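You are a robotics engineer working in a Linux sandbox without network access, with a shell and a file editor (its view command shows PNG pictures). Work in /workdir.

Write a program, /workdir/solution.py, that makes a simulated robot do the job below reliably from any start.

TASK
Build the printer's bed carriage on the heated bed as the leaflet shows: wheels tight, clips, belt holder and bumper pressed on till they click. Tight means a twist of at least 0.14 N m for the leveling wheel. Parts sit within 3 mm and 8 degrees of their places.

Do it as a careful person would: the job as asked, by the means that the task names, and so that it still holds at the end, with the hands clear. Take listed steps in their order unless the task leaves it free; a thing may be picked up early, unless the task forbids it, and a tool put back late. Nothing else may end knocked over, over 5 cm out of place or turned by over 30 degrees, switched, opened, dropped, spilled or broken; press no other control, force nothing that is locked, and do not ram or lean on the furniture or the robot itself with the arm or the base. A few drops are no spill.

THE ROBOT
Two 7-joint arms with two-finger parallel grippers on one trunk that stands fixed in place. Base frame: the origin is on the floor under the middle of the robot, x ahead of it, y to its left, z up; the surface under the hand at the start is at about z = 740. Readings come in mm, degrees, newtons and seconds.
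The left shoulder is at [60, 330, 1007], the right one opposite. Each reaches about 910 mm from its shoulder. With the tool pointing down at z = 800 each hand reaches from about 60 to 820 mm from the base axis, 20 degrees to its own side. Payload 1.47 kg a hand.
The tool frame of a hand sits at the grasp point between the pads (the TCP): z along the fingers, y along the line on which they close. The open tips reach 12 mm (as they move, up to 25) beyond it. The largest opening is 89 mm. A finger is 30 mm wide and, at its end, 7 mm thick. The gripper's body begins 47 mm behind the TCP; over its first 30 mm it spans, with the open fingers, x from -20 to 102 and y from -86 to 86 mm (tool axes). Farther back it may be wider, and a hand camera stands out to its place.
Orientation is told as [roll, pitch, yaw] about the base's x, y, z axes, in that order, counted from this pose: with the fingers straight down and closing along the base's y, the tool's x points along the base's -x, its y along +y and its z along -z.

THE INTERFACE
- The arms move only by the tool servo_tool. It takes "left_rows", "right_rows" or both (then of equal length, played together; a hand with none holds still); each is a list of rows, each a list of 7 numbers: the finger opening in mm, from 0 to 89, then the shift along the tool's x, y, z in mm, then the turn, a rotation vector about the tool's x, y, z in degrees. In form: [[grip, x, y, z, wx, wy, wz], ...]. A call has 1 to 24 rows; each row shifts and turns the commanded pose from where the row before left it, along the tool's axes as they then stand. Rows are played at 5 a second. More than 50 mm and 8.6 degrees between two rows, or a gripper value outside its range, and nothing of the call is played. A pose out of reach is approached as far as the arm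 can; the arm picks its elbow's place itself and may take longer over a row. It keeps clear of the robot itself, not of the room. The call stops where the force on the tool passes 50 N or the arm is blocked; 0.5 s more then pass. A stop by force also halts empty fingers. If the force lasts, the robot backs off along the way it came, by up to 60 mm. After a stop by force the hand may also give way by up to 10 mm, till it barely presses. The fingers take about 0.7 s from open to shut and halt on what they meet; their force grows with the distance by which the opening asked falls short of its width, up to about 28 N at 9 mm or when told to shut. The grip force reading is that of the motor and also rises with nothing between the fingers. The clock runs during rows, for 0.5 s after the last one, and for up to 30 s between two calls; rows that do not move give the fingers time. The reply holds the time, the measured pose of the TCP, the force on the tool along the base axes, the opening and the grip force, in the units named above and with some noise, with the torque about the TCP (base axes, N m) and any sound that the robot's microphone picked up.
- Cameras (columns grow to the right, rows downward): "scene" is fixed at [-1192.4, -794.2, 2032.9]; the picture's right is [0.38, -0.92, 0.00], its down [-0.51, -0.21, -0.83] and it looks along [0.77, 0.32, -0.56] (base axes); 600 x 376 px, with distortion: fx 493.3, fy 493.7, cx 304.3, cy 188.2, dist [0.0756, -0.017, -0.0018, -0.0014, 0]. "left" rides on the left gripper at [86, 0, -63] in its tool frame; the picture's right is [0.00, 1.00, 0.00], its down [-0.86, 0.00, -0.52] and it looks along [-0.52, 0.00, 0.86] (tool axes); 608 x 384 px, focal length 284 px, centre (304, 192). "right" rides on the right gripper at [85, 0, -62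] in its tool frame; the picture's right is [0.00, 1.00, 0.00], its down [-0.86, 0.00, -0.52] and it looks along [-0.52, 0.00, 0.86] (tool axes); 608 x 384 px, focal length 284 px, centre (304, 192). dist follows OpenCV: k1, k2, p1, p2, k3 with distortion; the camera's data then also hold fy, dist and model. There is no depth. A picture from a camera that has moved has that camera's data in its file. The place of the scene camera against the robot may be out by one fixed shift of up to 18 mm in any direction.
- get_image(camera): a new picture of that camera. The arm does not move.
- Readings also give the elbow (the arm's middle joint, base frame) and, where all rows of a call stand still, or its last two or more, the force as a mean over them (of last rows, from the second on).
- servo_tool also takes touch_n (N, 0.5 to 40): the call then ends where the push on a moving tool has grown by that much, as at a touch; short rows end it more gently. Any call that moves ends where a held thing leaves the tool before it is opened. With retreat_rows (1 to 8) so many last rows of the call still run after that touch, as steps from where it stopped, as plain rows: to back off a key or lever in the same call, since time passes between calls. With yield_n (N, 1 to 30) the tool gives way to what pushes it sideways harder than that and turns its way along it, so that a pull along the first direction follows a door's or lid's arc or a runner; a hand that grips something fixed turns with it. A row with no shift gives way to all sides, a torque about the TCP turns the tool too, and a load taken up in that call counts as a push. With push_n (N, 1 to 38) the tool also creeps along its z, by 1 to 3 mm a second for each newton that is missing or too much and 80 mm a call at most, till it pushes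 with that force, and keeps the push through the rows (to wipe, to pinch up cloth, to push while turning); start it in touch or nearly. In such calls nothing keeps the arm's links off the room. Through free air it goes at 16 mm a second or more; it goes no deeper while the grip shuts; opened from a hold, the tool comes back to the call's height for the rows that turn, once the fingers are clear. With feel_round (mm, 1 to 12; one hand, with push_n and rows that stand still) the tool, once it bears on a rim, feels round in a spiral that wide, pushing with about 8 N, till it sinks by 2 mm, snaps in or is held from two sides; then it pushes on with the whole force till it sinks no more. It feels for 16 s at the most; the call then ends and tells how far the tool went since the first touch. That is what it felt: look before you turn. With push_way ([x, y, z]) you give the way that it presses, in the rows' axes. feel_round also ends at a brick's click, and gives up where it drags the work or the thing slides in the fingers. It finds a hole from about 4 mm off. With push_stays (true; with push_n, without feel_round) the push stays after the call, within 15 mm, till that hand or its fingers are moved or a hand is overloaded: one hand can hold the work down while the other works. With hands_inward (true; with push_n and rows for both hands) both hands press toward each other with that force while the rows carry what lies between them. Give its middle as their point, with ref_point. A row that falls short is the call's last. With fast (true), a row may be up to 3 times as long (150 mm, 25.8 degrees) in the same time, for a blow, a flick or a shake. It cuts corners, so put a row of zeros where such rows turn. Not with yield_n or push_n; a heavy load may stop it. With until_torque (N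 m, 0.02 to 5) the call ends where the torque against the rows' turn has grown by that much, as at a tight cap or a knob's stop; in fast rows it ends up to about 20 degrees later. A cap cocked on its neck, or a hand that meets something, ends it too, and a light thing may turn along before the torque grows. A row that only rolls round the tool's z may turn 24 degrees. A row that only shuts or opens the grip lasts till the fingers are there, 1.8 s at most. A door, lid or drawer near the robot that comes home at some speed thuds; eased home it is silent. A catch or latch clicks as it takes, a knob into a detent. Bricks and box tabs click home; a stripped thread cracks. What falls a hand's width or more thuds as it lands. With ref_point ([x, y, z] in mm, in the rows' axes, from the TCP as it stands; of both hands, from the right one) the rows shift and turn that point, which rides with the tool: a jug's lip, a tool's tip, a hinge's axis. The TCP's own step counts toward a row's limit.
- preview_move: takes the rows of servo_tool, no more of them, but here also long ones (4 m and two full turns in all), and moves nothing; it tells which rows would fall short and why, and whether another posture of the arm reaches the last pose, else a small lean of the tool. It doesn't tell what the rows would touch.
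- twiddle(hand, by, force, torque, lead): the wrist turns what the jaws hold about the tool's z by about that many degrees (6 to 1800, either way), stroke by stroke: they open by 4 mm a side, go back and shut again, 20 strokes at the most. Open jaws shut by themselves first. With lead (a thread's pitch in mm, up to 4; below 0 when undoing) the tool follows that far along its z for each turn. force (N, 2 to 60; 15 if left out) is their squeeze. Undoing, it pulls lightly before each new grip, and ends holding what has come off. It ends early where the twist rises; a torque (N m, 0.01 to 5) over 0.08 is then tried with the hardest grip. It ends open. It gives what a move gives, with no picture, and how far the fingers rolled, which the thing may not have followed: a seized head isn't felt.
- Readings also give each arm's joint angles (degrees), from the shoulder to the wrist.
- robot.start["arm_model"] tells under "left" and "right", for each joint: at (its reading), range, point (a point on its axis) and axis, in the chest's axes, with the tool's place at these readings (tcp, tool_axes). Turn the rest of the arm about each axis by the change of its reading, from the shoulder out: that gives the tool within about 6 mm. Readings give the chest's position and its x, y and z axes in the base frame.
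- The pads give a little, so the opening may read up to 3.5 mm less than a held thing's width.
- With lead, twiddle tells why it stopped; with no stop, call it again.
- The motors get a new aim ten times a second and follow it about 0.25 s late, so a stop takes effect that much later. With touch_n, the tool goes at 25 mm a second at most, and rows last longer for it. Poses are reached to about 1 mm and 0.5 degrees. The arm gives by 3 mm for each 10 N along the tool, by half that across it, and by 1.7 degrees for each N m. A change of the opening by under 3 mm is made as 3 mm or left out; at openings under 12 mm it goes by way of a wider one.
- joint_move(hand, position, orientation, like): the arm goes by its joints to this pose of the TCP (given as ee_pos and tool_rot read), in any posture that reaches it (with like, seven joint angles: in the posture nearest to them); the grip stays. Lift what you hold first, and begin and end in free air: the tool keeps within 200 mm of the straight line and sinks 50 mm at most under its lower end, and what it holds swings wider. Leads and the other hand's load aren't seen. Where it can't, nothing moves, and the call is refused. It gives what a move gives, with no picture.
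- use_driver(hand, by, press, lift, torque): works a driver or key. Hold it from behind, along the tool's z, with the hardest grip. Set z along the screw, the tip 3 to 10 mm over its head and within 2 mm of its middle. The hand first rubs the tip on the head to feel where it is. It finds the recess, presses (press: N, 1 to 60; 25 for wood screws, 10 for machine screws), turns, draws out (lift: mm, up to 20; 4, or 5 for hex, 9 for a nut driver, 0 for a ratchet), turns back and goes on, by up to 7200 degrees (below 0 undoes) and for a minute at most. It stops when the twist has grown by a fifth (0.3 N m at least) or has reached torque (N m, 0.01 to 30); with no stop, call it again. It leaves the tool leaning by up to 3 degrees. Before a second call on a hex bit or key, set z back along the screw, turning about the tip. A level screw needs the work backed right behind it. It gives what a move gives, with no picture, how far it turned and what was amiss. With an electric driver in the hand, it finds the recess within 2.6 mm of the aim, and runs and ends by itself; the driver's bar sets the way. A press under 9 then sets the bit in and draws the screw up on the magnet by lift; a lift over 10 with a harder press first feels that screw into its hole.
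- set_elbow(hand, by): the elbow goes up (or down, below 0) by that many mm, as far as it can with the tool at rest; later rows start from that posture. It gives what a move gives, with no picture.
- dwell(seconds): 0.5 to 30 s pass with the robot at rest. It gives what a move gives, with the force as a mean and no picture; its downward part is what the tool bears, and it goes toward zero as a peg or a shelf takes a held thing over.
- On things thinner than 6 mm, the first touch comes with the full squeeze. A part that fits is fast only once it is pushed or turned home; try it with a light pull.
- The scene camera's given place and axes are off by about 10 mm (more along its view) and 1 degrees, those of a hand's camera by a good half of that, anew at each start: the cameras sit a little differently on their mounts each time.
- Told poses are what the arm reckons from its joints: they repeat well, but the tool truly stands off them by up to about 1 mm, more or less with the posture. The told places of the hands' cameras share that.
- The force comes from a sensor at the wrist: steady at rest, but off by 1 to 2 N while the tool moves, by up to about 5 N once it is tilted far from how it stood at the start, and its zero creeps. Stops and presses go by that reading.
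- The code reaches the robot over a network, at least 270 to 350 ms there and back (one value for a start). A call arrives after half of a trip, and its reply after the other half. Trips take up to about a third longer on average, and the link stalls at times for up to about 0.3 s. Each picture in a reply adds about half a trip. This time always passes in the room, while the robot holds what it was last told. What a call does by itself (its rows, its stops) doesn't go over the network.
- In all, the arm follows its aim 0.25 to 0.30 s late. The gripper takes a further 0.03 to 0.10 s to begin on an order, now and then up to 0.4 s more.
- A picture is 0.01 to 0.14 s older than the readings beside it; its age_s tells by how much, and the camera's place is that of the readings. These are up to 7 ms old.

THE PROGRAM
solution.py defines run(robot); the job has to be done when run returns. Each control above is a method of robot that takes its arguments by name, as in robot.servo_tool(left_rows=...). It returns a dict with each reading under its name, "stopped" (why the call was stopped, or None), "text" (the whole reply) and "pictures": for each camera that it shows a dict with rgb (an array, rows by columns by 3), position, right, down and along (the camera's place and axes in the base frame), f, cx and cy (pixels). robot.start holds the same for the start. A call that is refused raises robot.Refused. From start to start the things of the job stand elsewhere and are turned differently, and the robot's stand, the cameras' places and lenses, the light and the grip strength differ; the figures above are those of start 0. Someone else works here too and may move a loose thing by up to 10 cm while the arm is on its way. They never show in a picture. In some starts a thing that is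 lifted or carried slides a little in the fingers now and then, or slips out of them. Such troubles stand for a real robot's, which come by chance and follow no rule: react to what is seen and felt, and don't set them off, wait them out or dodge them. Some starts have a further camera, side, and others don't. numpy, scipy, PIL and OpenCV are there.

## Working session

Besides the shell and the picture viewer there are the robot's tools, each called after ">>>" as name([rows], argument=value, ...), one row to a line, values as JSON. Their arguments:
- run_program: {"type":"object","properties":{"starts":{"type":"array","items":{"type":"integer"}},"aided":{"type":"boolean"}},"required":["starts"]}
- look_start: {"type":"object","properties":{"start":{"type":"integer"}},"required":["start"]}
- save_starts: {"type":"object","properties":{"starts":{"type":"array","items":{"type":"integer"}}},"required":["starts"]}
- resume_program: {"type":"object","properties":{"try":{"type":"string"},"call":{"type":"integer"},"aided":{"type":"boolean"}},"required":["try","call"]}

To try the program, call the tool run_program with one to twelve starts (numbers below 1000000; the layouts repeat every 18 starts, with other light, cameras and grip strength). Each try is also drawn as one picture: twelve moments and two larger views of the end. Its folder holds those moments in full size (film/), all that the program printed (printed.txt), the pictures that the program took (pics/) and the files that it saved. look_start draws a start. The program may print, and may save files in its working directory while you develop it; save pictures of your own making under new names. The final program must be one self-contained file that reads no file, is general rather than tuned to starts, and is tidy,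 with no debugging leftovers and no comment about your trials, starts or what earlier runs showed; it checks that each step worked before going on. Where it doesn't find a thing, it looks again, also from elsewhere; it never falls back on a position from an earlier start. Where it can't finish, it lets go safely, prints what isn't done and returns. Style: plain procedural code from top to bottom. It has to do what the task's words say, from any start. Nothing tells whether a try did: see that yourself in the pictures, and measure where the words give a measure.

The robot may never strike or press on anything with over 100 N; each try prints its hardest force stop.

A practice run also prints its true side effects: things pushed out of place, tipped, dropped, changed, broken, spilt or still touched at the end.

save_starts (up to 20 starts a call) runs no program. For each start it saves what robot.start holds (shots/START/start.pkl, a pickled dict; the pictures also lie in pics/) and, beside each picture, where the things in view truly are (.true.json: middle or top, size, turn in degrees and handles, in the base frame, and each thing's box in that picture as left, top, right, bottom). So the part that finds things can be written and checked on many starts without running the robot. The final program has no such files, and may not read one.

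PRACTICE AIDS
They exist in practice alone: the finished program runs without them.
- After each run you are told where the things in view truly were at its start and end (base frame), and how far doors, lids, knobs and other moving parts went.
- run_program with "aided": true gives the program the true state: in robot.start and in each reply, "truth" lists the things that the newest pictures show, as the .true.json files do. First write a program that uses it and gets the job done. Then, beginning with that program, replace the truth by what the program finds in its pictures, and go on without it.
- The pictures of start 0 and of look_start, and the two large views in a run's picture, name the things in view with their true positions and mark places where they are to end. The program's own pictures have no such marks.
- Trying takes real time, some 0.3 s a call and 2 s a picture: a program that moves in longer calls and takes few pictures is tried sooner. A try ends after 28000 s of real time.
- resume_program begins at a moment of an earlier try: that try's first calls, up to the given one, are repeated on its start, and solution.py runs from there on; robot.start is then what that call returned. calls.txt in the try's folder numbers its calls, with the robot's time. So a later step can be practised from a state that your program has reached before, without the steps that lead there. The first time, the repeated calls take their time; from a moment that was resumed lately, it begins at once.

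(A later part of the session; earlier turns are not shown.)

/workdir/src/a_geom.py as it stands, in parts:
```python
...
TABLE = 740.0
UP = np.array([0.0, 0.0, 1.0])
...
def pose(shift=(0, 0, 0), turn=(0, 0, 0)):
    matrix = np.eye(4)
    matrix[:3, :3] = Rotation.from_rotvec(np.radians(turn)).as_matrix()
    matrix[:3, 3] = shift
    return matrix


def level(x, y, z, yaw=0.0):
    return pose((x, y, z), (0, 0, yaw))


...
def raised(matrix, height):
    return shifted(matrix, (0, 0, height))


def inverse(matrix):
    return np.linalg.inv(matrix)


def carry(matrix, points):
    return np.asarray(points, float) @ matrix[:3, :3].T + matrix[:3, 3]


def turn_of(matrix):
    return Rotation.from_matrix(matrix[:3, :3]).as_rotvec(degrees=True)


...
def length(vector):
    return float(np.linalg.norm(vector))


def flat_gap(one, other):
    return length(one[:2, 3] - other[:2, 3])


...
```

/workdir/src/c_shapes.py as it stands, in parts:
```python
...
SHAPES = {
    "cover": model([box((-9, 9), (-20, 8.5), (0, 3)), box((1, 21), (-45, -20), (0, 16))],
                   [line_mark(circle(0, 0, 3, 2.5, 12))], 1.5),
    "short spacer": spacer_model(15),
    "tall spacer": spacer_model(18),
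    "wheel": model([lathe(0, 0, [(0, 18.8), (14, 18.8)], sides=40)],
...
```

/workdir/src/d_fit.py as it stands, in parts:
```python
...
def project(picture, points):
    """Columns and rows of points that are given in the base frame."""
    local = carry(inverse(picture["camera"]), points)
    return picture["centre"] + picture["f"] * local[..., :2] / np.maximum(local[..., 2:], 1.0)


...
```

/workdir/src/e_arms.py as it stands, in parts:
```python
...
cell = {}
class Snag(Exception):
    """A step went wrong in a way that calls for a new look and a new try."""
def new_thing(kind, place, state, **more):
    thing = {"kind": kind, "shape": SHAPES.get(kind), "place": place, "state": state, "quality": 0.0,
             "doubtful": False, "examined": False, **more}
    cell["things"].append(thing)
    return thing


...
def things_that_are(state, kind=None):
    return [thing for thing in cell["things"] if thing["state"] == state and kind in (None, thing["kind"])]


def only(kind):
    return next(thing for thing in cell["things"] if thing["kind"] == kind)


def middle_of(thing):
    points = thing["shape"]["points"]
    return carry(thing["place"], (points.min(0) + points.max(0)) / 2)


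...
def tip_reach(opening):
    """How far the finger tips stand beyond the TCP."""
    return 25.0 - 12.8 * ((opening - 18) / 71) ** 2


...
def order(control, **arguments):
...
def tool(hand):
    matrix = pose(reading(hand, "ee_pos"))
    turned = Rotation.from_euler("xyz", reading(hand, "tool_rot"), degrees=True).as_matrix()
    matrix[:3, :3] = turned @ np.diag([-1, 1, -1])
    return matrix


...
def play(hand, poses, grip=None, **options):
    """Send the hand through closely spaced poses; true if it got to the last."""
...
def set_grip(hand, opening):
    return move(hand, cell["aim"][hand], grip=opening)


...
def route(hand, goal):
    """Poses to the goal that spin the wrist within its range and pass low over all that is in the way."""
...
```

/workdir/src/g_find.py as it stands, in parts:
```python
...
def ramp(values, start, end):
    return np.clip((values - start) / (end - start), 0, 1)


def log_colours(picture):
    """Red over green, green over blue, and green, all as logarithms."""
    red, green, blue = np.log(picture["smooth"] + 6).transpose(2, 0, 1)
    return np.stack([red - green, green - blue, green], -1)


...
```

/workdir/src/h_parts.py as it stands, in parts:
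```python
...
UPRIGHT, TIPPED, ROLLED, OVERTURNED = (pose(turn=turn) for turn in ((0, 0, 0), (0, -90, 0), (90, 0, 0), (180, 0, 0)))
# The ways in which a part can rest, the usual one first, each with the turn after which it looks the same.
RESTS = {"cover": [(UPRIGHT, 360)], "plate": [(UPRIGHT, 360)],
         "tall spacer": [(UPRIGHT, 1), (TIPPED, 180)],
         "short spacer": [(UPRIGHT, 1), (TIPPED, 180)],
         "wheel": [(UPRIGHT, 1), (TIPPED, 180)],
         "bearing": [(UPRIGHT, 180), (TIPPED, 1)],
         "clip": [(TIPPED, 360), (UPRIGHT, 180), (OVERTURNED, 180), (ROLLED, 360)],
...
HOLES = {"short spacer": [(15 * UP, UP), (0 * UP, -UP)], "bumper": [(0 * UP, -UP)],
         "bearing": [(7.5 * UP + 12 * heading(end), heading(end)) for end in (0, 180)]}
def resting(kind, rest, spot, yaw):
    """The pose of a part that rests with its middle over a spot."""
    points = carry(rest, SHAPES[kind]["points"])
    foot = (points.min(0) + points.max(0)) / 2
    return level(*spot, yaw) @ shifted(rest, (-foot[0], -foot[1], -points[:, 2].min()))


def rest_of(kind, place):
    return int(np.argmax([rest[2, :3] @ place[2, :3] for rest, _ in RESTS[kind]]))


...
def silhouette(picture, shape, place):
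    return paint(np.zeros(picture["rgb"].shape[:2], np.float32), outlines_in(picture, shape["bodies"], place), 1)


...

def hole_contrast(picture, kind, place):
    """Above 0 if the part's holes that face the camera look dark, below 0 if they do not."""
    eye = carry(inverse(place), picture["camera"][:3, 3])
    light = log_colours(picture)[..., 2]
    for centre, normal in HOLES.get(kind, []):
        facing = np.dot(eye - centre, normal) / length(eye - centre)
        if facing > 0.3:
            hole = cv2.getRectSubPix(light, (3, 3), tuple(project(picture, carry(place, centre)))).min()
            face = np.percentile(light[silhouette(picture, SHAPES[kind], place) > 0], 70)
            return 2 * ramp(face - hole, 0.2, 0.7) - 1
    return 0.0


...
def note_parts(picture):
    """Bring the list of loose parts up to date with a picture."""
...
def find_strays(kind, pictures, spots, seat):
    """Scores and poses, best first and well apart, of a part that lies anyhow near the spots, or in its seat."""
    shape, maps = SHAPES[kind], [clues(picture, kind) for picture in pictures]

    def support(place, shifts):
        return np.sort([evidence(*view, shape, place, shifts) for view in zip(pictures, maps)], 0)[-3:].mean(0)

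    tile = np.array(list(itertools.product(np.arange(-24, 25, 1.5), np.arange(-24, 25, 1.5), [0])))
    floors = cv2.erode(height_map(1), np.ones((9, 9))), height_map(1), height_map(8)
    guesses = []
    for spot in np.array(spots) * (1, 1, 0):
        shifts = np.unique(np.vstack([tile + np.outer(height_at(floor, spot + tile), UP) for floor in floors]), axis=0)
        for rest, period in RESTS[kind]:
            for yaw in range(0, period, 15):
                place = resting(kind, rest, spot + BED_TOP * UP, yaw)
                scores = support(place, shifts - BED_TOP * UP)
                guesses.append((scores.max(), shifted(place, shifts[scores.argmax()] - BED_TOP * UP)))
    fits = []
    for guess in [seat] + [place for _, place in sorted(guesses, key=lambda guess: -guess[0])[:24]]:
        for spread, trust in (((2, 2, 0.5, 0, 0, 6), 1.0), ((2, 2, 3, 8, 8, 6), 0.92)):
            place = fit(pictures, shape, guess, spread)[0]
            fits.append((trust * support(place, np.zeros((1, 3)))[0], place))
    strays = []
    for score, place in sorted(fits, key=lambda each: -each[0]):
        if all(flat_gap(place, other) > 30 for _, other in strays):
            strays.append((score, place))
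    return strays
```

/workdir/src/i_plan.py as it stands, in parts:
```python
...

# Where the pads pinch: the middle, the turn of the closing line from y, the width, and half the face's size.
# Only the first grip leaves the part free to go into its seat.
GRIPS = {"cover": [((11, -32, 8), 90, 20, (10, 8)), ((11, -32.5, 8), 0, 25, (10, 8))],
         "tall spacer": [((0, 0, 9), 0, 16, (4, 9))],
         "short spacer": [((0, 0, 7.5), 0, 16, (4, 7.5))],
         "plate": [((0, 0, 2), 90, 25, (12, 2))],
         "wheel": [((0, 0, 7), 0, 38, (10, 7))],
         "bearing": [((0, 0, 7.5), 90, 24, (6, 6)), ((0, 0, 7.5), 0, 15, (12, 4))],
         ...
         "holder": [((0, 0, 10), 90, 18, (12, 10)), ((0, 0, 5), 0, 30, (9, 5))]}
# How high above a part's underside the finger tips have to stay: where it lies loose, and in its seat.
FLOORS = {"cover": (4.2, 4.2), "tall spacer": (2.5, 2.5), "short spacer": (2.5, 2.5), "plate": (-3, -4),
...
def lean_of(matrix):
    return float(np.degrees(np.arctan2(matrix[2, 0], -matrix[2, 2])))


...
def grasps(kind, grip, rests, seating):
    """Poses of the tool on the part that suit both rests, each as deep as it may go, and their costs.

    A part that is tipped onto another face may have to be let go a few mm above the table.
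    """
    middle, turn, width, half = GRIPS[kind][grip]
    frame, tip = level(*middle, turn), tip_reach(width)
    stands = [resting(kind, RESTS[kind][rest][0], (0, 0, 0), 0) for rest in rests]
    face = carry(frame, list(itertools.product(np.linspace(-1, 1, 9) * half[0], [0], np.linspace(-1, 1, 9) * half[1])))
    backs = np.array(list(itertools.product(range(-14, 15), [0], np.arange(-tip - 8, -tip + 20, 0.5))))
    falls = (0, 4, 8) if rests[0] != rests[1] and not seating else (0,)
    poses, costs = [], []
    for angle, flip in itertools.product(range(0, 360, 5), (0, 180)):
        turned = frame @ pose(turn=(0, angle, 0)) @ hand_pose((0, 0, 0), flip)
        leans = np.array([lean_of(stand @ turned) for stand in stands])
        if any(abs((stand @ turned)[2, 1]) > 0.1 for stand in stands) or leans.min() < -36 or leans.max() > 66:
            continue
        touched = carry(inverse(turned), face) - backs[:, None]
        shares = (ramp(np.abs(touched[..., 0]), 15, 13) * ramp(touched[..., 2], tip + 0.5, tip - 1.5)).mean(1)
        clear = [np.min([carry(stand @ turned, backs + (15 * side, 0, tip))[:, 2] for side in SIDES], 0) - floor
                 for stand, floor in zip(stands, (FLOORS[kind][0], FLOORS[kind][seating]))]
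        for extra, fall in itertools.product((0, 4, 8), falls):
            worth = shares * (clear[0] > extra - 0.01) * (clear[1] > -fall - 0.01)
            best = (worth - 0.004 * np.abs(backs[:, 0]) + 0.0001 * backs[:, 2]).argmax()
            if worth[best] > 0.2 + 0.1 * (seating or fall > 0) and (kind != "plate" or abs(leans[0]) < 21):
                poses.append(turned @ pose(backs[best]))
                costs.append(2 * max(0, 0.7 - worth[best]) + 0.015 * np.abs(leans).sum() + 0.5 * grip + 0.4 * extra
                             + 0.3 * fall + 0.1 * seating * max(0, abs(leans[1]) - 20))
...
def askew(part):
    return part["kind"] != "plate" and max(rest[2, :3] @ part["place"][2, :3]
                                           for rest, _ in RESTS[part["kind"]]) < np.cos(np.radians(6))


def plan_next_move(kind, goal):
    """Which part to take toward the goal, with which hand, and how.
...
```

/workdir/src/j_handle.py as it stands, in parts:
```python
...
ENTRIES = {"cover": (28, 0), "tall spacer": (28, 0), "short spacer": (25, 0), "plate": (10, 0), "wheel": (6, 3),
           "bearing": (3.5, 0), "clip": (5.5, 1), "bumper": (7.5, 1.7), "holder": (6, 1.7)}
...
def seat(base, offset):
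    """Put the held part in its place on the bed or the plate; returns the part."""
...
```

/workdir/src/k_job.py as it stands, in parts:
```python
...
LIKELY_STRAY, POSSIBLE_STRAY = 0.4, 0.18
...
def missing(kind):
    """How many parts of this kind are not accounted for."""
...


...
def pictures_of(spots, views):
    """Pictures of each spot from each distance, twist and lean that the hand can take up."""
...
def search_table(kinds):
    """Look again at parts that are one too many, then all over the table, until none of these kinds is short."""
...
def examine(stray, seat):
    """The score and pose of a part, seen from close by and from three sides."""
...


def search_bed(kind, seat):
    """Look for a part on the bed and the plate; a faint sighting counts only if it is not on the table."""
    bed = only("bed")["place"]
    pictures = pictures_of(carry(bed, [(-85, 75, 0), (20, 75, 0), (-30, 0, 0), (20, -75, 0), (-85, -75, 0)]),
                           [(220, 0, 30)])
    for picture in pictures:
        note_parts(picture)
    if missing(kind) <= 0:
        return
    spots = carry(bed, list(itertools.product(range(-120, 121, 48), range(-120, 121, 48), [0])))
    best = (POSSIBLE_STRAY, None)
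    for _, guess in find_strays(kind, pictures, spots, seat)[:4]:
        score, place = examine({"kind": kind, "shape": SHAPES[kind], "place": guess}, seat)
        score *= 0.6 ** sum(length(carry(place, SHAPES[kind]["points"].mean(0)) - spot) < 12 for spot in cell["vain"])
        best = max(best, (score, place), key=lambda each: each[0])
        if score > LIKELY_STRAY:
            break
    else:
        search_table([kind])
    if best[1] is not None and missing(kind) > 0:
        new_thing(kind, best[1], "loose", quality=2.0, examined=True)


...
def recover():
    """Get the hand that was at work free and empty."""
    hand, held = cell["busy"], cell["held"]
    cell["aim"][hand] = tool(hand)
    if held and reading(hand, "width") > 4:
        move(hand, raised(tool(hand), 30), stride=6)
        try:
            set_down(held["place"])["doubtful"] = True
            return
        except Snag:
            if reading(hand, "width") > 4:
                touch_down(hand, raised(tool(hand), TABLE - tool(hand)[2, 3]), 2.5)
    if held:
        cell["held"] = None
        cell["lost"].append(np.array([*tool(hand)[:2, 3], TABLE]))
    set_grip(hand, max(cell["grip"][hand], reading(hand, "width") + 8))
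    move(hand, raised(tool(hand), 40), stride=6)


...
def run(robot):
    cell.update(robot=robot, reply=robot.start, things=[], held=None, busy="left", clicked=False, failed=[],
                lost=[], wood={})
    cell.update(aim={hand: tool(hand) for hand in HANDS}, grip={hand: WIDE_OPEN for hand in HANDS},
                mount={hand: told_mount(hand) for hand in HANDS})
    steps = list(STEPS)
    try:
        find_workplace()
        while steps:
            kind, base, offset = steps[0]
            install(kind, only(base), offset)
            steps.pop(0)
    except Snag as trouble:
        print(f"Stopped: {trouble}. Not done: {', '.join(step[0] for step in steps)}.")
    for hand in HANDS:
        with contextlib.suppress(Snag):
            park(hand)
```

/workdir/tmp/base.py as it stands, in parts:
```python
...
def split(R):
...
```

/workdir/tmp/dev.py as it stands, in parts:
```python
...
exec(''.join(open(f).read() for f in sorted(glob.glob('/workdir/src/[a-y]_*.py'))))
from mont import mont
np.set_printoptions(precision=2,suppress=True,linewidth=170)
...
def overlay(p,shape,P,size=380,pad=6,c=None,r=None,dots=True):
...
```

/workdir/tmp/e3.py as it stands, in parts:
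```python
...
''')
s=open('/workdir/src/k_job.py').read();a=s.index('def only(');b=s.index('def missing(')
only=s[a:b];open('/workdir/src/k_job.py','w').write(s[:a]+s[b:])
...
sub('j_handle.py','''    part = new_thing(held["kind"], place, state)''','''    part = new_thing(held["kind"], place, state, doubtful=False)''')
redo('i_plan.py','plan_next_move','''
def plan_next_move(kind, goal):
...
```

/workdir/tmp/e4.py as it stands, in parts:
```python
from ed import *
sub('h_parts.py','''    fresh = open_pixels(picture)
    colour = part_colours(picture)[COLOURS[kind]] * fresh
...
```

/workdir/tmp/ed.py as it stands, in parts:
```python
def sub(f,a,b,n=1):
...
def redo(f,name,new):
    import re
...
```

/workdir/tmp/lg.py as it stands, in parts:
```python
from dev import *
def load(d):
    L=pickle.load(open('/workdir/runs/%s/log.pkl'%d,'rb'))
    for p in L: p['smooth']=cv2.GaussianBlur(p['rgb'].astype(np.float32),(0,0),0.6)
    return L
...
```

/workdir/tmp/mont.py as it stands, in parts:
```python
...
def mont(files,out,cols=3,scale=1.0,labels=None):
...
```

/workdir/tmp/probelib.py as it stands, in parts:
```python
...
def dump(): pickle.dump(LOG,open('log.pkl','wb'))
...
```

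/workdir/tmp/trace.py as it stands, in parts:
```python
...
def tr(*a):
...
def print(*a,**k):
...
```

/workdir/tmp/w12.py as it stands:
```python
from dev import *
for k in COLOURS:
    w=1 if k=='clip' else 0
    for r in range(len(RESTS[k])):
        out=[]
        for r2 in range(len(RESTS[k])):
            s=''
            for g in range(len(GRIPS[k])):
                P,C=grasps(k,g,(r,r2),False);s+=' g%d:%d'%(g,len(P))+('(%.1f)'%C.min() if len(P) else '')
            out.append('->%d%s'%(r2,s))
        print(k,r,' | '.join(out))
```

View /workdir/runs/033_start9/film.png

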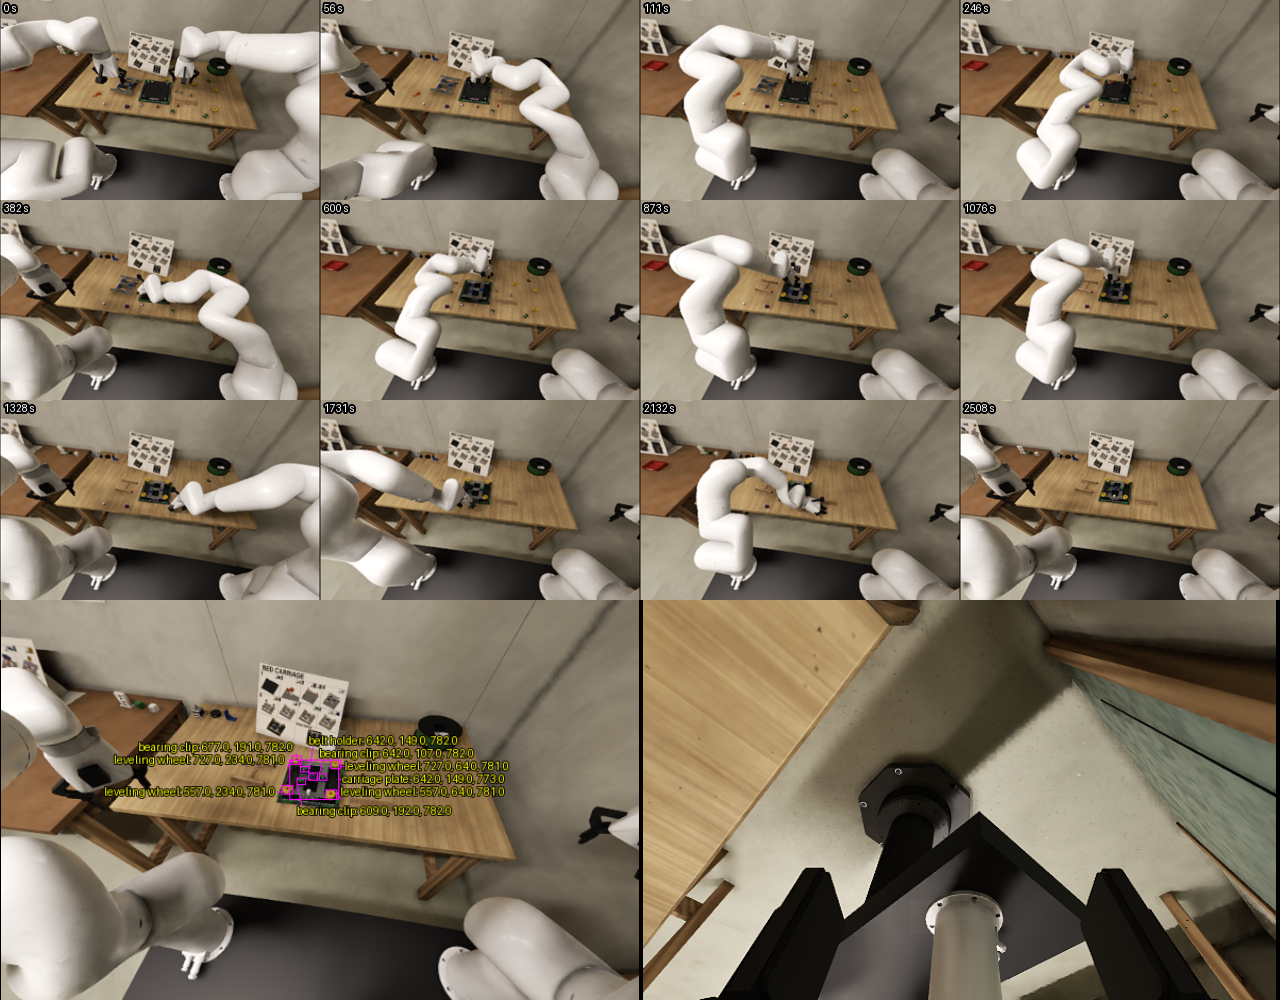

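```bash
cd /workdir/tmp; cat mont.py; cat > x1.py <<'E'
from lg import *
ims=[];lab=[]
for run,calls in (('033_start9',(894,900)),('033_start9',(925,936)),('033_start0',(1524,1530)),('033_start0',(1496,1508))):
    L=load(run)
    for p in [q for q in L if calls[0]<=q['call']<=calls[1]][-3:]:
        T=[t for t in (p['truth'] or []) if 'bumper' in t['name']]
        if not T: continue
        t=T[0];P=level(t['centre'][0],t['centre'][1],740)
        ims.append(overlay(p,SHAPES['bumper'],P,300,12,dots=False));lab.append('%d t%d'%(p['call'],t['tilt']))
print(t)
mont(ims,'a.png',4,1.0,lab)
E
python3 x1.py
```

```text
import sys,cv2,numpy as np
def mont(files,out,cols=3,scale=1.0,labels=None):
    ims=[]
    for i,f in enumerate(files):
        im=cv2.imread(f) if isinstance(f,str) else f
        if im is None: im=np.zeros((384,608,3),np.uint8)
        im=cv2.resize(im,None,fx=scale,fy=scale,interpolation=cv2.INTER_CUBIC if scale>1 else cv2.INTER_AREA)
        t=labels[i] if labels else (f if isinstance(f,str) else str(i))
        cv2.putText(im,t[-40:],(3,14),0,0.45,(0,255,255),1)
        ims.append(im)
    h=max(i.shape[0] for i in ims);w=max(i.shape[1] for i in ims)
    rows=(len(ims)+cols-1)//cols
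    M=np.zeros((rows*h,cols*w,3),np.uint8)
    for k,im in enumerate(ims):
        r,c=divmod(k,cols);M[r*h:r*h+im.shape[0],c*w:c*w+im.shape[1]]=im
    cv2.imwrite(out,M)
if __name__=='__main__':
    mont(sys.argv[4:],sys.argv[1],int(sys.argv[2]),float(sys.argv[3]))bash:  9165 Killed                     python3 x1.py
```

```bash
cd /workdir/tmp; free -g | head -2; python3 - <<'E'
s=open('lg.py').read()
s=s.replace("""def load(d):
    L=pickle.load(open('/workdir/runs/%s/log.pkl'%d,'rb'))
    for p in L: p['smooth']""","""def load(d,a=0,b=1e9):
    L=[p for p in pickle.load(open('/workdir/runs/%s/log.pkl'%d,'rb')) if a<=p['call']<=b]
    for p in L: p['smooth']""")
open('lg.py','w').write(s)
E
sed -i 's/L=load(run)/L=load(run,*calls)/' x1.py; python3 x1.py
```

```text
               total        used        free      shared  buff/cache   available
Mem:               3           0           3           0           0           3
{'name': 'end bumper', 'centre': [452.0, -277.0, 748.0], 'size': [16.0, 16.0, 18.0], 'yaw': 150.0, 'tilt': 90, 'foot_top_z': [738.0, 758.0]}
```

View /workdir/tmp/a.png

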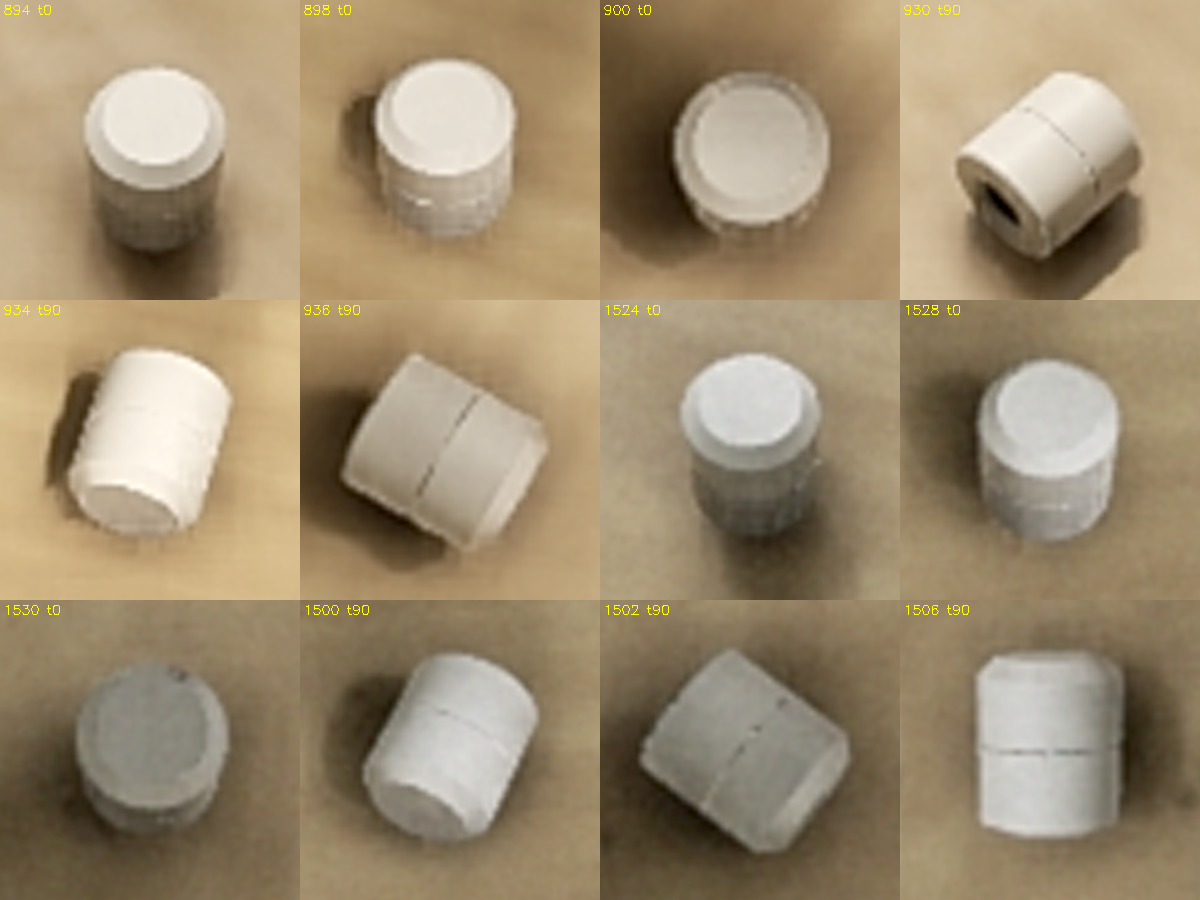

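```bash
cd /workdir/tmp; cat > x2.py <<'E'
# collect all examine cases of a run into tmp/exams/*.pkl
import pickle,re,glob,os,sys
os.makedirs('exams',exist_ok=True)
for d in sorted(glob.glob('/workdir/runs/%s_start*'%sys.argv[1])):
    L=pickle.load(open(d+'/log.pkl','rb'));S=pickle.load(open(d+'/states.pkl','rb'));n=0
    for l in open(d+'/trace.txt'):
        m=re.match(r' *(\d+) +\d+ exam ([a-z ]+) ([\d.]+) \[(.*?)\] (\d)',l)
        if not m: continue
        call=int(m[1]);ps=[p for p in L if p['call']<=call][-3:];n+=1
        st=S[max(c for c in S if c<=call)]
        pickle.dump({'kind':m[2],'score':float(m[3]),'at':[float(x) for x in m[4].split()],'rest':int(m[5]),'pics':ps,'state':st},open('exams/%s_%04d.pkl'%(os.path.basename(d),call),'wb'))
    print(d,n);del L
E
python3 x2.py 033; cat > x3.py <<'E'
from dev import *
import multiprocessing as mp
cv2.setNumThreads(1)
def case(f):
    c=pickle.load(open(f,'rb'));cell.update(pickle.loads(c['state']));cell['held']=None
    for p in c['pics']: p['smooth']=cv2.GaussianBlur(p['rgb'].astype(np.float32),(0,0),0.6)
    cell['things']=[dict(t,shape=SHAPES[t['kind']]) for t in c['pics'][-1]['things'] if t['state']!='gone']
    c['spot']=only('bed')['place'][:3,3]+c['at'];return c
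def one(f):
    c=case(f);k=c['kind']
    s,P=find_strays(k,c['pics'],[c['spot']],level(0,900,740))[0];m=middle_of({'shape':SHAPES[k],'place':P})
    T=[t for p in c['pics'] for t in (p['truth'] or []) if k.split()[-1] in t['name'].split()[-1] and 'centre' in t];t=min(T,key=lambda t:length(m-t['centre']),default=None)
    return '%s %s old %.2f r%d new %.2f r%d%s %s'%(f[6:-4],k,c['score'],c['rest'],s,rest_of(k,P),'a' if askew({'kind':k,'place':P}) else '',t and ('d%.1f t%s'%(length(m-t['centre']),t['tilt'])))
if __name__=='__main__':
    F=[f for f in sorted(glob.glob('exams/*.pkl')) if any(a in pickle.load(open(f,'rb'))['kind'] for a in sys.argv[1:])]
    with mp.Pool(2) as pool:
        for r in pool.imap(one,F): print(r,flush=True)
E
python3 - <<'E'
from ed import *
sub('h_parts.py',"""            fits.append((trust * support(place, np.zeros((1, 3)))[0], place))""","""            holes = np.mean([hole_contrast(picture, kind, place) for picture in pictures])
            fits.append((trust * (1 + 0.3 * holes) * support(place, np.zeros((1, 3)))[0], place))""")
E
time python3 x3.py bumper bearing spacer
```

```text
/workdir/runs/033_start0 67
/workdir/runs/033_start13 12
/workdir/runs/033_start17 15
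/workdir/runs/033_start3 12
/workdir/runs/033_start7 12
/workdir/runs/033_start9 20
033_start0_0242 short spacer old 0.39 r0 new 0.30 r0 d0.8 t0
033_start0_0250 short spacer old 0.34 r0 new 0.26 r0 d1.2 t0
033_start0_0258 short spacer old 0.12 r1 new 0.14 r1a d33.4 t0multiprocessing.pool.RemoteTraceback: 
"""
Traceback (most recent call last):
  File "/workdir/tmp/x3.py", line 11, in one
    s,P=find_strays(k,c['pics'],[c['spot']],level(0,900,740))[0];m=middle_of({'shape':SHAPES[k],'place':P})
        ~~~~~~~~~~~^^^^^^^^^^^^^^^^^^^^^^^^^^^^^^^^^^^^^^^^^^
  File "<string>", line 1054, in find_strays
  File "<string>", line 915, in hole_contrast
IndexError: index -1 is out of bounds for axis 0 with size 0
"""

The above exception was the direct cause of the following exception:

Traceback (most recent call last):
  File "/workdir/tmp/x3.py", line 17, in <module>
    for r in pool.imap(one,F): print(r,flush=True)
             ~~~~~~~~~^^^^^^^
IndexError: index -1 is out of bounds for axis 0 with size 0

real	0m5.318s
user	0m9.554s
sys	0m0.446s
```

```bash
cd /workdir/tmp; python3 - <<'E'
from ed import *
sub('h_parts.py',"""            holes = np.mean([hole_contrast(picture, kind, place) for picture in pictures])
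            fits.append((trust * (1 + 0.3 * holes) * support(place, np.zeros((1, 3)))[0], place))""","""            hole = np.mean([hole_contrast(picture, kind, place) for picture in pictures]) if kind == "bumper" else 0
            fits.append((trust * (1 + 0.3 * hole) * support(place, np.zeros((1, 3)))[0], place))""")
redo('h_parts.py','hole_contrast','''
def hole_contrast(picture, kind, place):
    """Above 0 if the part's holes that face the camera look dark, below 0 if they do not."""
    eye = carry(inverse(place), picture["camera"][:3, 3])
    light = log_colours(picture)[..., 2]
    face = light[silhouette(picture, SHAPES[kind], place) > 0]
    for centre, normal in HOLES.get(kind, []):
        if len(face) and np.dot(eye - centre, normal) > 0.3 * length(eye - centre):
            hole = cv2.getRectSubPix(light, (3, 3), tuple(project(picture, carry(place, centre)))).min()
            return 2 * ramp(np.percentile(face, 70) - hole, 0.2, 0.7) - 1
    return 0.0
''')
E
time python3 x3.py bumper | awk '{print $1,$4,$5,$7,$8,$9,$10}' | sed 's/033_start//' | paste - - 
```

```text
0_1466 0.52 r2 0.52 r0 d0.5 t0	0_1502 0.51 r1 0.51 r1 d0.4 t90
0_1530 0.59 r2 0.58 r0 d0.5 t0	0_1556 0.50 r1 0.50 r1 d0.7 t90
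0_1583 0.58 r2 0.57 r0 d0.7 t0	0_1610 0.50 r1 0.50 r1 d0.5 t90
0_1636 0.61 r2 0.59 r0 d0.7 t0	0_1664 0.51 r1 0.51 r1 d0.6 t90
0_1691 0.61 r2 0.59 r0 d0.4 t0	0_1722 0.50 r1 0.50 r1 d0.6 t90
0_1753 0.59 r2 0.56 r0 d0.5 t0	0_1778 0.50 r1 0.50 r1 d0.5 t90
0_1805 0.60 r2 0.59 r0 d0.5 t0	0_1831 0.47 r1 0.46 r1 d0.4 t90
0_1857 0.61 r2 0.56 r0 d0.5 t0	0_1887 0.49 r1 0.49 r1 d0.7 t90
0_1914 0.57 r2 0.56 r0 d0.7 t0	0_1941 0.49 r1 0.49 r1 d0.9 t90
0_1970 0.62 r2 0.59 r0 d0.4 t0	0_1997 0.51 r1 0.51 r1 d0.7 t90
0_2027 0.61 r2 0.59 r0 d0.4 t0	0_2053 0.52 r1 0.52 r1 d0.6 t90
0_2079 0.63 r2 0.59 r0 d0.5 t0	0_2107 0.49 r1 0.49 r1 d0.2 t90
0_2133 0.60 r2 0.59 r0 d0.7 t0	0_2160 0.50 r1 0.50 r1 d0.5 t90
0_2191 0.60 r2 0.58 r0 d0.5 t0	0_2219 0.51 r1 0.51 r1 d0.7 t90
0_2246 0.61 r2 0.59 r0 d0.5 t0	0_2272 0.50 r1 0.50 r1 d0.4 t90
0_2303 0.61 r2 0.57 r0 d0.7 t0	0_2329 0.50 r1 0.50 r1 d0.3 t90
0_2356 0.60 r2 0.57 r0 d0.4 t0	0_2382 0.50 r1 0.50 r1 d0.1 t90
0_2409 0.59 r2 0.56 r0 d0.6 t0	0_2436 0.47 r1 0.47 r1 d0.5 t90
0_2462 0.65 r2 0.60 r0 d0.7 t0	0_2488 0.50 r1 0.50 r1 d0.5 t90
0_2514 0.61 r2 0.59 r0 d0.3 t0	0_2539 0.52 r1 0.52 r1 d0.5 t90
0_2568 0.61 r2 0.58 r0 d0.5 t0	0_2595 0.52 r1 0.52 r1 d0.5 t90
0_2622 0.62 r2 0.59 r0 d0.7 t0	0_2648 0.48 r1 0.48 r1 d0.6 t90
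0_2680 0.60 r2 0.57 r0 d0.6 t0	9_0795 0.47 r1 0.47 r1 d0.7 t90
9_0818 0.51 r1 0.52 r1 d0.5 t90	9_0843 0.53 r2 0.51 r0 d0.7 t0
9_0872 0.49 r1 0.53 r1 d1.3 t90	9_0900 0.55 r2 0.54 r0 d0.7 t0
9_0936 0.46 r1 0.50 r1 d0.8 t90	9_0970 0.57 r2 0.55 r0 d0.9 t0
9_1004 0.48 r1 0.53 r1 d1.2 t90	9_1042 0.59 r2 0.58 r0 d0.6 t0
9_1076 0.50 r1 0.55 r1 d1.0 t90	9_1115 0.54 r0 0.54 r0 d0.9 t0
real	1m47.173s
user	3m30.010s
sys	0m2.026s
```

```bash
cd /workdir/tmp; python3 - <<'E'
import pickle
exec(open('dev.py').read())
pickle.dump({(k,g,r,r2,s):grasps(k,g,(r,r2),s) for k in GRIPS for g in range(len(GRIPS[k])) for r in range(len(RESTS[k])) for r2 in range(len(RESTS[k])) for s in (False,True) if not (s and (g or r2!=(k=='clip')))},open('grasps_old.pkl','wb'))
from ed import *
sub('h_parts.py','''RESTS = {"cover": [(UPRIGHT, 360)], "plate": [(UPRIGHT, 360)],
''','''RESTS = {"plate": [(UPRIGHT, 360)],
         "cover": [(UPRIGHT, 360), (OVERTURNED, 360), (ROLLED, 360), (inverse(TIPPED), 360)],
''')
sub('i_plan.py','''((11, -32.5, 8), 0, 25, (10, 8))],''','''((11, -32.5, 8), 0, 25, (10, 8)), ((0, -4, 1.5), 90, 18, (12, 1))],''')
sub('i_plan.py','''    backs = np.array(list(itertools''','''    beyond = np.abs(carry(inverse(frame), SHAPES[kind]["at"])[:, 1]) - width / 2
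    jutting = SHAPES[kind]["at"][(beyond > 1) & (beyond < 20)]
    backs = np.array(list(itertools''')
sub('i_plan.py','''        touched = carry(inverse(turned), face) - backs[:, None]
''','''        touched, met = (carry(inverse(turned), points) - backs[:, None] for points in (face, jutting))
''')
sub('i_plan.py','''        clear = [np.min([carry(stand''','''        shares *= ((np.abs(met[..., 0]) > 15.5) | (met[..., 2] > tip + 0.5)).all(1)
        clear = [np.min([carry(stand''')
E
python3 - <<'E'
exec(open('/workdir/tmp/dev.py').read().replace('from mont import mont',''))
old=pickle.load(open('/workdir/tmp/grasps_old.pkl','rb'))
for (k,g,r,r2,s),(P,C) in old.items():
    P2,C2=grasps(k,g,(r,r2),s)
    if P.shape!=P2.shape or not np.allclose(P,P2): print('changed',k,g,r,r2,s,len(P),len(P2))
k='cover'
for r in range(4):
    for r2 in range(4):
        out=''
        for g in range(3):
            P,C=grasps(k,g,(r,r2),False)
            if len(P):
                i=C.argmin();st=[resting(k,RESTS[k][q][0],(0,0,0),0) for q in (r,r2)]
                out+=' g%d:%d(%.1f lean %.0f/%.0f)'%(g,len(P),C.min(),lean_of(st[0]@P[i]),lean_of(st[1]@P[i]))
        print(r,'->',r2,out)
E
```

```text
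0 -> 0  g0:62(0.1 lean 0/0) g1:62(0.6 lean 0/0)
0 -> 1 
0 -> 2  g0:9(2.2 lean 65/-25)
0 -> 3  g1:3(5.0 lean 65/-25)
1 -> 0 
1 -> 1  g0:57(0.1 lean 0/0) g1:11(1.2 lean 0/0) g2:98(1.0 lean 0/0)
1 -> 2  g2:36(2.3 lean 60/-30)
1 -> 3 
2 -> 0  g0:6(2.2 lean -25/65) g2:18(5.3 lean 65/-25)
2 -> 1  g2:54(2.3 lean -30/60)
2 -> 2  g0:36(0.3 lean 0/0) g2:126(1.0 lean 0/0)
2 -> 3 
3 -> 0 
3 -> 1 
3 -> 2 
3 -> 3  g1:26(0.9 lean 0/0)
```

```bash
cd /workdir/tmp; python3 - <<'E'
import re
s=open('/workdir/src/i_plan.py').read()
a=s.index('# Where the pads pinch');b=s.index('# How high above a part')
s=s[:a]+'''# Where the pads pinch: the middle, the line on which they close, the width, and half the face's size.
# Only the first grip leaves the part free to go into its seat.
ALONG_X, ALONG_Y, ALONG_Z = (0, 0, 90), (0, 0, 0), (90, 0, 0)
GRIPS = {"cover": [((11, -32, 8), ALONG_X, 20, (10, 8)), ((11, -32.5, 8), ALONG_Y, 25, (10, 8)),
                   ((0, -4, 1.5), ALONG_X, 18, (12, 1)), ((0, -4, 1.5), ALONG_Z, 3, (9, 12))],
         "tall spacer": [((0, 0, 9), ALONG_Y, 16, (4, 9))],
         "short spacer": [((0, 0, 7.5), ALONG_Y, 16, (4, 7.5))],
         "plate": [((0, 0, 2), ALONG_X, 25, (12, 2))],
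         "wheel": [((0, 0, 7), ALONG_Y, 38, (10, 7))],
         "bearing": [((0, 0, 7.5), ALONG_X, 24, (6, 6)), ((0, 0, 7.5), ALONG_Y, 15, (12, 4))],
         "clip": [((0, 0, 11), ALONG_Y, 30, (8, 11)), ((0, 0, 11), ALONG_X, 16, (15, 11))],
         "bumper": [((0, 0, 8), ALONG_Y, 16, (4, 8))],
         "holder": [((0, 0, 10), ALONG_X, 18, (12, 10)), ((0, 0, 5), ALONG_Y, 30, (9, 5))]}
'''+s[b:]
s=s.replace("frame, tip = level(*middle, turn), tip_reach(width)","frame, tip = pose(middle, turn), tip_reach(width)")
open('/workdir/src/i_plan.py','w').write(s)
E
python3 - <<'E'
exec(open('/workdir/tmp/dev.py').read().replace('from mont import mont',''))
old=pickle.load(open('/workdir/tmp/grasps_old.pkl','rb'))
for (k,g,r,r2,s),(P,C) in old.items():
    P2,C2=grasps(k,g,(r,r2),s)
    if P.shape!=P2.shape or not np.allclose(P,P2): print('changed',k,g,r,r2,s,len(P),len(P2))
k='cover'
for r in range(4):
    for r2 in range(4):
        out=''
        for g in range(4):
            P,C=grasps(k,g,(r,r2),False)
            if len(P):
                i=C.argmin();st=[resting(k,RESTS[k][q][0],(0,0,0),0) for q in (r,r2)]
                out+=' g%d:%d(%.1f lean %.0f/%.0f at %s)'%(g,len(P),C.min(),lean_of(st[0]@P[i]),lean_of(st[1]@P[i]),carry(P[i],(0,0,25)).round())
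        if out: print(r,'->',r2,out)
E
python3 w12.py
```

```text
0 -> 0  g0:62(0.1 lean 0/0 at [ 11. -32.   4.]) g1:62(0.6 lean 0/0 at [ 11. -32.   4.])
0 -> 2  g0:9(2.2 lean 65/-25 at [ 11. -34.  18.])
0 -> 3  g1:3(5.0 lean 65/-25 at [ 18. -32.  18.])
1 -> 1  g0:57(0.1 lean 0/0 at [ 11. -36.  12.]) g1:11(1.2 lean 0/0 at [ 25. -32.  12.]) g2:98(1.0 lean 0/0 at [ 0. -4. 12.])
1 -> 2  g2:36(2.3 lean 60/-30 at [ -0. -17.  -1.])
2 -> 0  g0:6(2.2 lean -25/65 at [ 11. -34.  18.]) g2:18(5.3 lean 65/-25 at [-0. -6.  3.])
2 -> 1  g2:54(2.3 lean -30/60 at [ -0. -17.  -1.])
2 -> 2  g0:36(0.3 lean 0/0 at [ 11. -41.  19.]) g2:126(1.0 lean 0/0 at [ -0. -19.   1.]) g3:126(1.5 lean 0/0 at [ -0. -20.   2.])
2 -> 3  g3:54(2.8 lean -25/65 at [  3. -18.   2.])
3 -> 2  g3:54(2.8 lean 65/-25 at [  3. -18.   2.])
3 -> 3  g1:26(0.9 lean 0/0 at [ 17. -32.  19.]) g3:126(1.5 lean 0/0 at [17. -4.  1.])
cover 0 ->0 g0:62(0.1) g1:62(0.6) g2:0 g3:0 | ->1 g0:0 g1:0 g2:0 g3:0 | ->2 g0:9(2.2) g1:0 g2:0 g3:0 | ->3 g0:0 g1:3(5.0) g2:0 g3:0
cover 1 ->0 g0:0 g1:0 g2:0 g3:0 | ->1 g0:57(0.1) g1:11(1.2) g2:98(1.0) g3:0 | ->2 g0:0 g1:0 g2:36(2.3) g3:0 | ->3 g0:0 g1:0 g2:0 g3:0
cover 2 ->0 g0:6(2.2) g1:0 g2:18(5.3) g3:0 | ->1 g0:0 g1:0 g2:54(2.3) g3:0 | ->2 g0:36(0.3) g1:0 g2:126(1.0) g3:126(1.5) | ->3 g0:0 g1:0 g2:0 g3:54(2.8)
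cover 3 ->0 g0:0 g1:0 g2:0 g3:0 | ->1 g0:0 g1:0 g2:0 g3:0 | ->2 g0:0 g1:0 g2:0 g3:54(2.8) | ->3 g0:0 g1:26(0.9) g2:0 g3:126(1.5)
tall spacer 0 ->0 g0:118(0.0) | ->1 g0:12(2.3)
tall spacer 1 ->0 g0:8(2.3) | ->1 g0:60(0.0)
wheel 0 ->0 g0:62(0.0) | ->1 g0:18(2.0)
wheel 1 ->0 g0:50(2.0) | ->1 g0:126(0.0)
clip 0 ->0 g0:98(0.0) g1:0 | ->1 g0:20(2.1) g1:0 | ->2 g0:20(2.1) g1:0 | ->3 g0:0 g1:0
clip 1 ->0 g0:32(2.1) g1:0 | ->1 g0:126(0.0) g1:120(0.5) | ->2 g0:0 g1:0 | ->3 g0:0 g1:40(2.2)
clip 2 ->0 g0:32(2.1) g1:0 | ->1 g0:0 g1:0 | ->2 g0:126(0.0) g1:120(0.5) | ->3 g0:0 g1:40(2.2)
clip 3 ->0 g0:0 g1:0 | ->1 g0:0 g1:54(2.2) | ->2 g0:0 g1:54(2.2) | ->3 g0:0 g1:126(0.5)
holder 0 ->0 g0:106(0.0) g1:48(0.5) | ->1 g0:0 g1:0 | ->2 g0:34(1.9) g1:0 | ->3 g0:0 g1:0
holder 1 ->0 g0:0 g1:4(4.8) | ->1 g0:0 g1:116(0.5) | ->2 g0:0 g1:0 | ->3 g0:0 g1:33(2.1)
holder 2 ->0 g0:50(1.9) g1:0 | ->1 g0:0 g1:0 | ->2 g0:126(0.0) g1:0 | ->3 g0:50(1.9) g1:0
holder 3 ->0 g0:0 g1:0 | ->1 g0:0 g1:38(2.1) | ->2 g0:34(1.9) g1:0 | ->3 g0:106(0.0) g1:126(0.5)
short spacer 0 ->0 g0:94(0.0) | ->1 g0:4(4.0)
short spacer 1 ->0 g0:4(3.3) | ->1 g0:60(0.0)
bearing 0 ->0 g0:86(0.0) g1:52(0.5) | ->1 g0:0 g1:12(2.7)
bearing 1 ->0 g0:0 g1:26(2.7) | ->1 g0:0 g1:126(0.5)
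bumper 0 ->0 g0:102(0.0) | ->1 g0:7(3.3) | ->2 g0:0
bumper 1 ->0 g0:5(3.3) | ->1 g0:60(0.0) | ->2 g0:10(2.2)
bumper 2 ->0 g0:0 | ->1 g0:13(2.2) | ->2 g0:120(0.0)
```

```bash
cd /workdir/tmp; python3 - <<'E'
from ed import *
redo('k_job.py','search_bed','''
def search_around(centre, kind, seat):
    """The score and pose of the likeliest sighting of a part that may lie on top of other things."""
    pictures = pictures_of(centre + [(-85, 75, 0), (20, 75, 0), (-30, 0, 0), (20, -75, 0), (-85, -75, 0)],
                           [(220, 0, 30)])
    for picture in pictures:
        note_parts(picture)
    spots = centre + list(itertools.product(range(-120, 121, 48), range(-120, 121, 48), [0]))
    best = (0.0, None)
    for _, guess in find_strays(kind, pictures, spots, seat)[:4] if missing(kind) > 0 else ():
        score, place = examine({"kind": kind, "shape": SHAPES[kind], "place": guess}, seat)
        score *= 0.6 ** sum(length(carry(place, SHAPES[kind]["points"].mean(0)) - spot) < 12 for spot in cell["vain"])
        best = max(best, (score, place), key=lambda each: each[0])
        if score > LIKELY_STRAY:
            break
    return best


def search_everywhere(kind, seat):
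    """Look for a part on the bed, on the table, and round where it went missing; a faint sighting counts last."""
    bed = only("bed")["place"][:3, 3]
    best = search_around(bed, kind, seat)
    if best[0] < LIKELY_STRAY:
        search_table([kind])
        if missing(kind) > 0 and cell["vain"] and length(cell["vain"][-1] - bed) > 60:
            best = max(best, search_around(cell["vain"][-1], kind, seat), key=lambda each: each[0])
    if missing(kind) > 0 and best[0] > POSSIBLE_STRAY:
        new_thing(kind, best[1], "loose", quality=2.0, examined=True)
''')
sub('k_job.py','search_bed(kind, seat)\n','search_everywhere(kind, seat)\n')
E
grep -n '"vain"\|"lost"' ../src/*.py
```

```text
../src/e_arms.py:49:    cell["lost"].append(middle_of(thing))
../src/e_arms.py:50:    cell["vain"].append(middle_of(thing))
../src/k_job.py:102:        score *= 0.6 ** sum(length(carry(place, SHAPES[kind]["points"].mean(0)) - spot) < 12 for spot in cell["vain"])
../src/k_job.py:115:        if missing(kind) > 0 and cell["vain"] and length(cell["vain"][-1] - bed) > 60:
../src/k_job.py:116:            best = max(best, search_around(cell["vain"][-1], kind, seat), key=lambda each: each[0])
../src/k_job.py:131:        cell["lost"].append(place[:3, 3])
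../src/k_job.py:138:            search_plate(cell["lost"].pop() if cell["lost"] else only("rest")["place"][:3, 3])
../src/k_job.py:140:    if cell["lost"] or not things_that_are("loose", kind):
../src/k_job.py:141:        while cell["lost"]:
../src/k_job.py:142:            spot = cell["lost"].pop()
../src/k_job.py:168:        cell["lost"].append(np.array([*tool(hand)[:2, 3], TABLE]))
../src/k_job.py:192:    part, cell["vain"] = None, []
```

```bash
cd /workdir/tmp; python3 - <<'E'
from ed import *
sub('k_job.py','''        if missing(kind) > 0 and cell["vain"] and length(cell["vain"][-1] - bed) > 60:
            best = max(best, search_around(cell["vain"][-1], kind, seat), key=lambda each: each[0])
''','''        if missing(kind) > 0 and length(cell["falls"].get(kind, bed) - bed) > 60:
            best = max(best, search_around(cell["falls"][kind], kind, seat), key=lambda each: each[0])
''')
sub('k_job.py','and round where it went missing; a faint','and round where it fell; a faint')
sub('k_job.py','''        cell["held"] = None
        cell["lost"].append(np.array([*tool(hand)[:2, 3], TABLE]))
''','''        cell["held"], cell["falls"][held["kind"]] = None, np.array([*tool(hand)[:2, 3], TABLE])
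        cell["lost"].append(cell["falls"][held["kind"]])
''')
sub('k_job.py','lost=[], wood={})','lost=[], falls={}, wood={})')
E
cat > drop2.py <<'E'


# ---- development: only the first steps; let the cover fall again and again
RNG=np.random.default_rng();_seat=seat;LEFT={'cover':3,'short spacer':1,'tall spacer':1}
def seat(base,offset):
    H=cell['held'];h=H['hand'];k=H['kind']
    if LEFT.get(k,0)>0:
        LEFT[k]-=1;goal=raised(base['place']@offset@inverse(H['grasp']),ENTRIES[k][0]+12)
        P=route(h,goal);ok=[i for i,p in enumerate(P) if i>2 and (flat_gap(p,goal)>25 or i==len(P)-1)]
        i=RNG.choice(ok);j=max(0,i-8)
        if j: play(h,P[:j])
        Q=P[j:i+2];st=[inverse(a)@b for a,b in zip([cell['aim'][h],*Q],Q)]
        rows=[[float(v) for v in (0 if n+j<i-1 else H['width']+15,*s[:3,3],*turn_of(s))] for n,s in enumerate(st)]
        order('servo_tool',**{h+'_rows':rows});cell['aim'][h]=tool(h);tr('DROP',k,tool(h)[:3,3]-only('bed')['place'][:3,3]);set_grip(h,0)
        raise Snag('dropped')
    return _seat(base,offset)
_install=install
def install(k,b,o):
    cell['looks']=0
    if k=='plate': raise Snag('enough')
    try: _install(k,b,o)
    except Snag as e:
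        tr('GAVE UP',e);raise
_look=look_for
def look_for(k,s):
    cell['looks']+=not things_that_are('loose',k) or bool(cell['lost'])
    if cell['looks']>6: cell['lost']=[];raise Snag('still not seen')
    _look(k,s)
E
sed -i "s/cell.update(pickle.loads(c\['state'\]))/cell.update(pickle.loads(c['state']),falls={})/" x3.py
cat > x4.py <<'E'
from lg import *
import time
# the recorded overturned covers: are they found, and is there a plan?
for run,call in (('033_start7',67),('033_start13',83),('033_start17',81)):
    L=load(run,call-20,call+10);S=pickle.load(open('/workdir/runs/%s/states.pkl'%run,'rb'));cell.update(pickle.loads(S[min(S)]));cell['held']=None
    p=[q for q in L if q['call']==call][0];cell['things']=[dict(t,shape=SHAPES[t['kind']]) for t in p['things']]
    t0=time.time();note_parts(p);t1=time.time()
    for t in things_that_are('loose','cover'): print(run,rest_of('cover',t['place']),middle_of(t),'q %.2f'%t['quality'],[x['centre'] for x in p['truth'] if 'cover' in x['name']],'%.1fs'%(t1-t0))
    goal=only('bed')['place']@level(85,85,0)
    for k in range(4):
        if not things_that_are('loose','cover'): print('none');break
        t0=time.time();pl=plan_next_move('cover',goal);print('  ',pl['hand'],pl['seating'],rest_of('cover',pl['goal']),pl['goal'][:3,3],'w',pl['width'],'cost %.1f lean %.0f/%.0f %.0fs'%(pl['cost'],lean_of(pl['start']@pl['grasp']),lean_of(pl['goal']@pl['grasp']),time.time()-t0))
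        pl['part']['place']=pl['goal'];cell['busy']=pl['hand']
        if pl['seating']: break
E
python3 x4.py
```

```text
none
033_start13 1 [365.88 249.22 748.  ] q 0.89 [[366.0, 249.0, 748.0]] 1.3s
   right False 2 [ 581.07 -239.2   785.  ] w 18 cost 14.7 lean -35/55 5s
   right False 0 [ 591.   -248.25  740.  ] w 20 cost 8.2 lean -30/60 7s
   right True 0 [576.79  34.82 749.  ] w 20 cost 2.5 lean 0/0 0s
033_start17 1 [419.81 -61.09 747.99] q 0.84 [[420.0, -62.0, 748.0]] 2.0s
   left False 1 [479.85 142.18 756.  ] w 53.79185436940088 cost 6.9 lean 0/0 4s
   left False 2 [457. 124. 785.] w 18 cost 16.1 lean -25/65 3s
   left False 0 [446.2  133.93 740.  ] w 20 cost 8.2 lean -30/60 7s
   left True 0 [677.71  35.44 749.  ] w 20 cost 2.7 lean 10/10 0s
```

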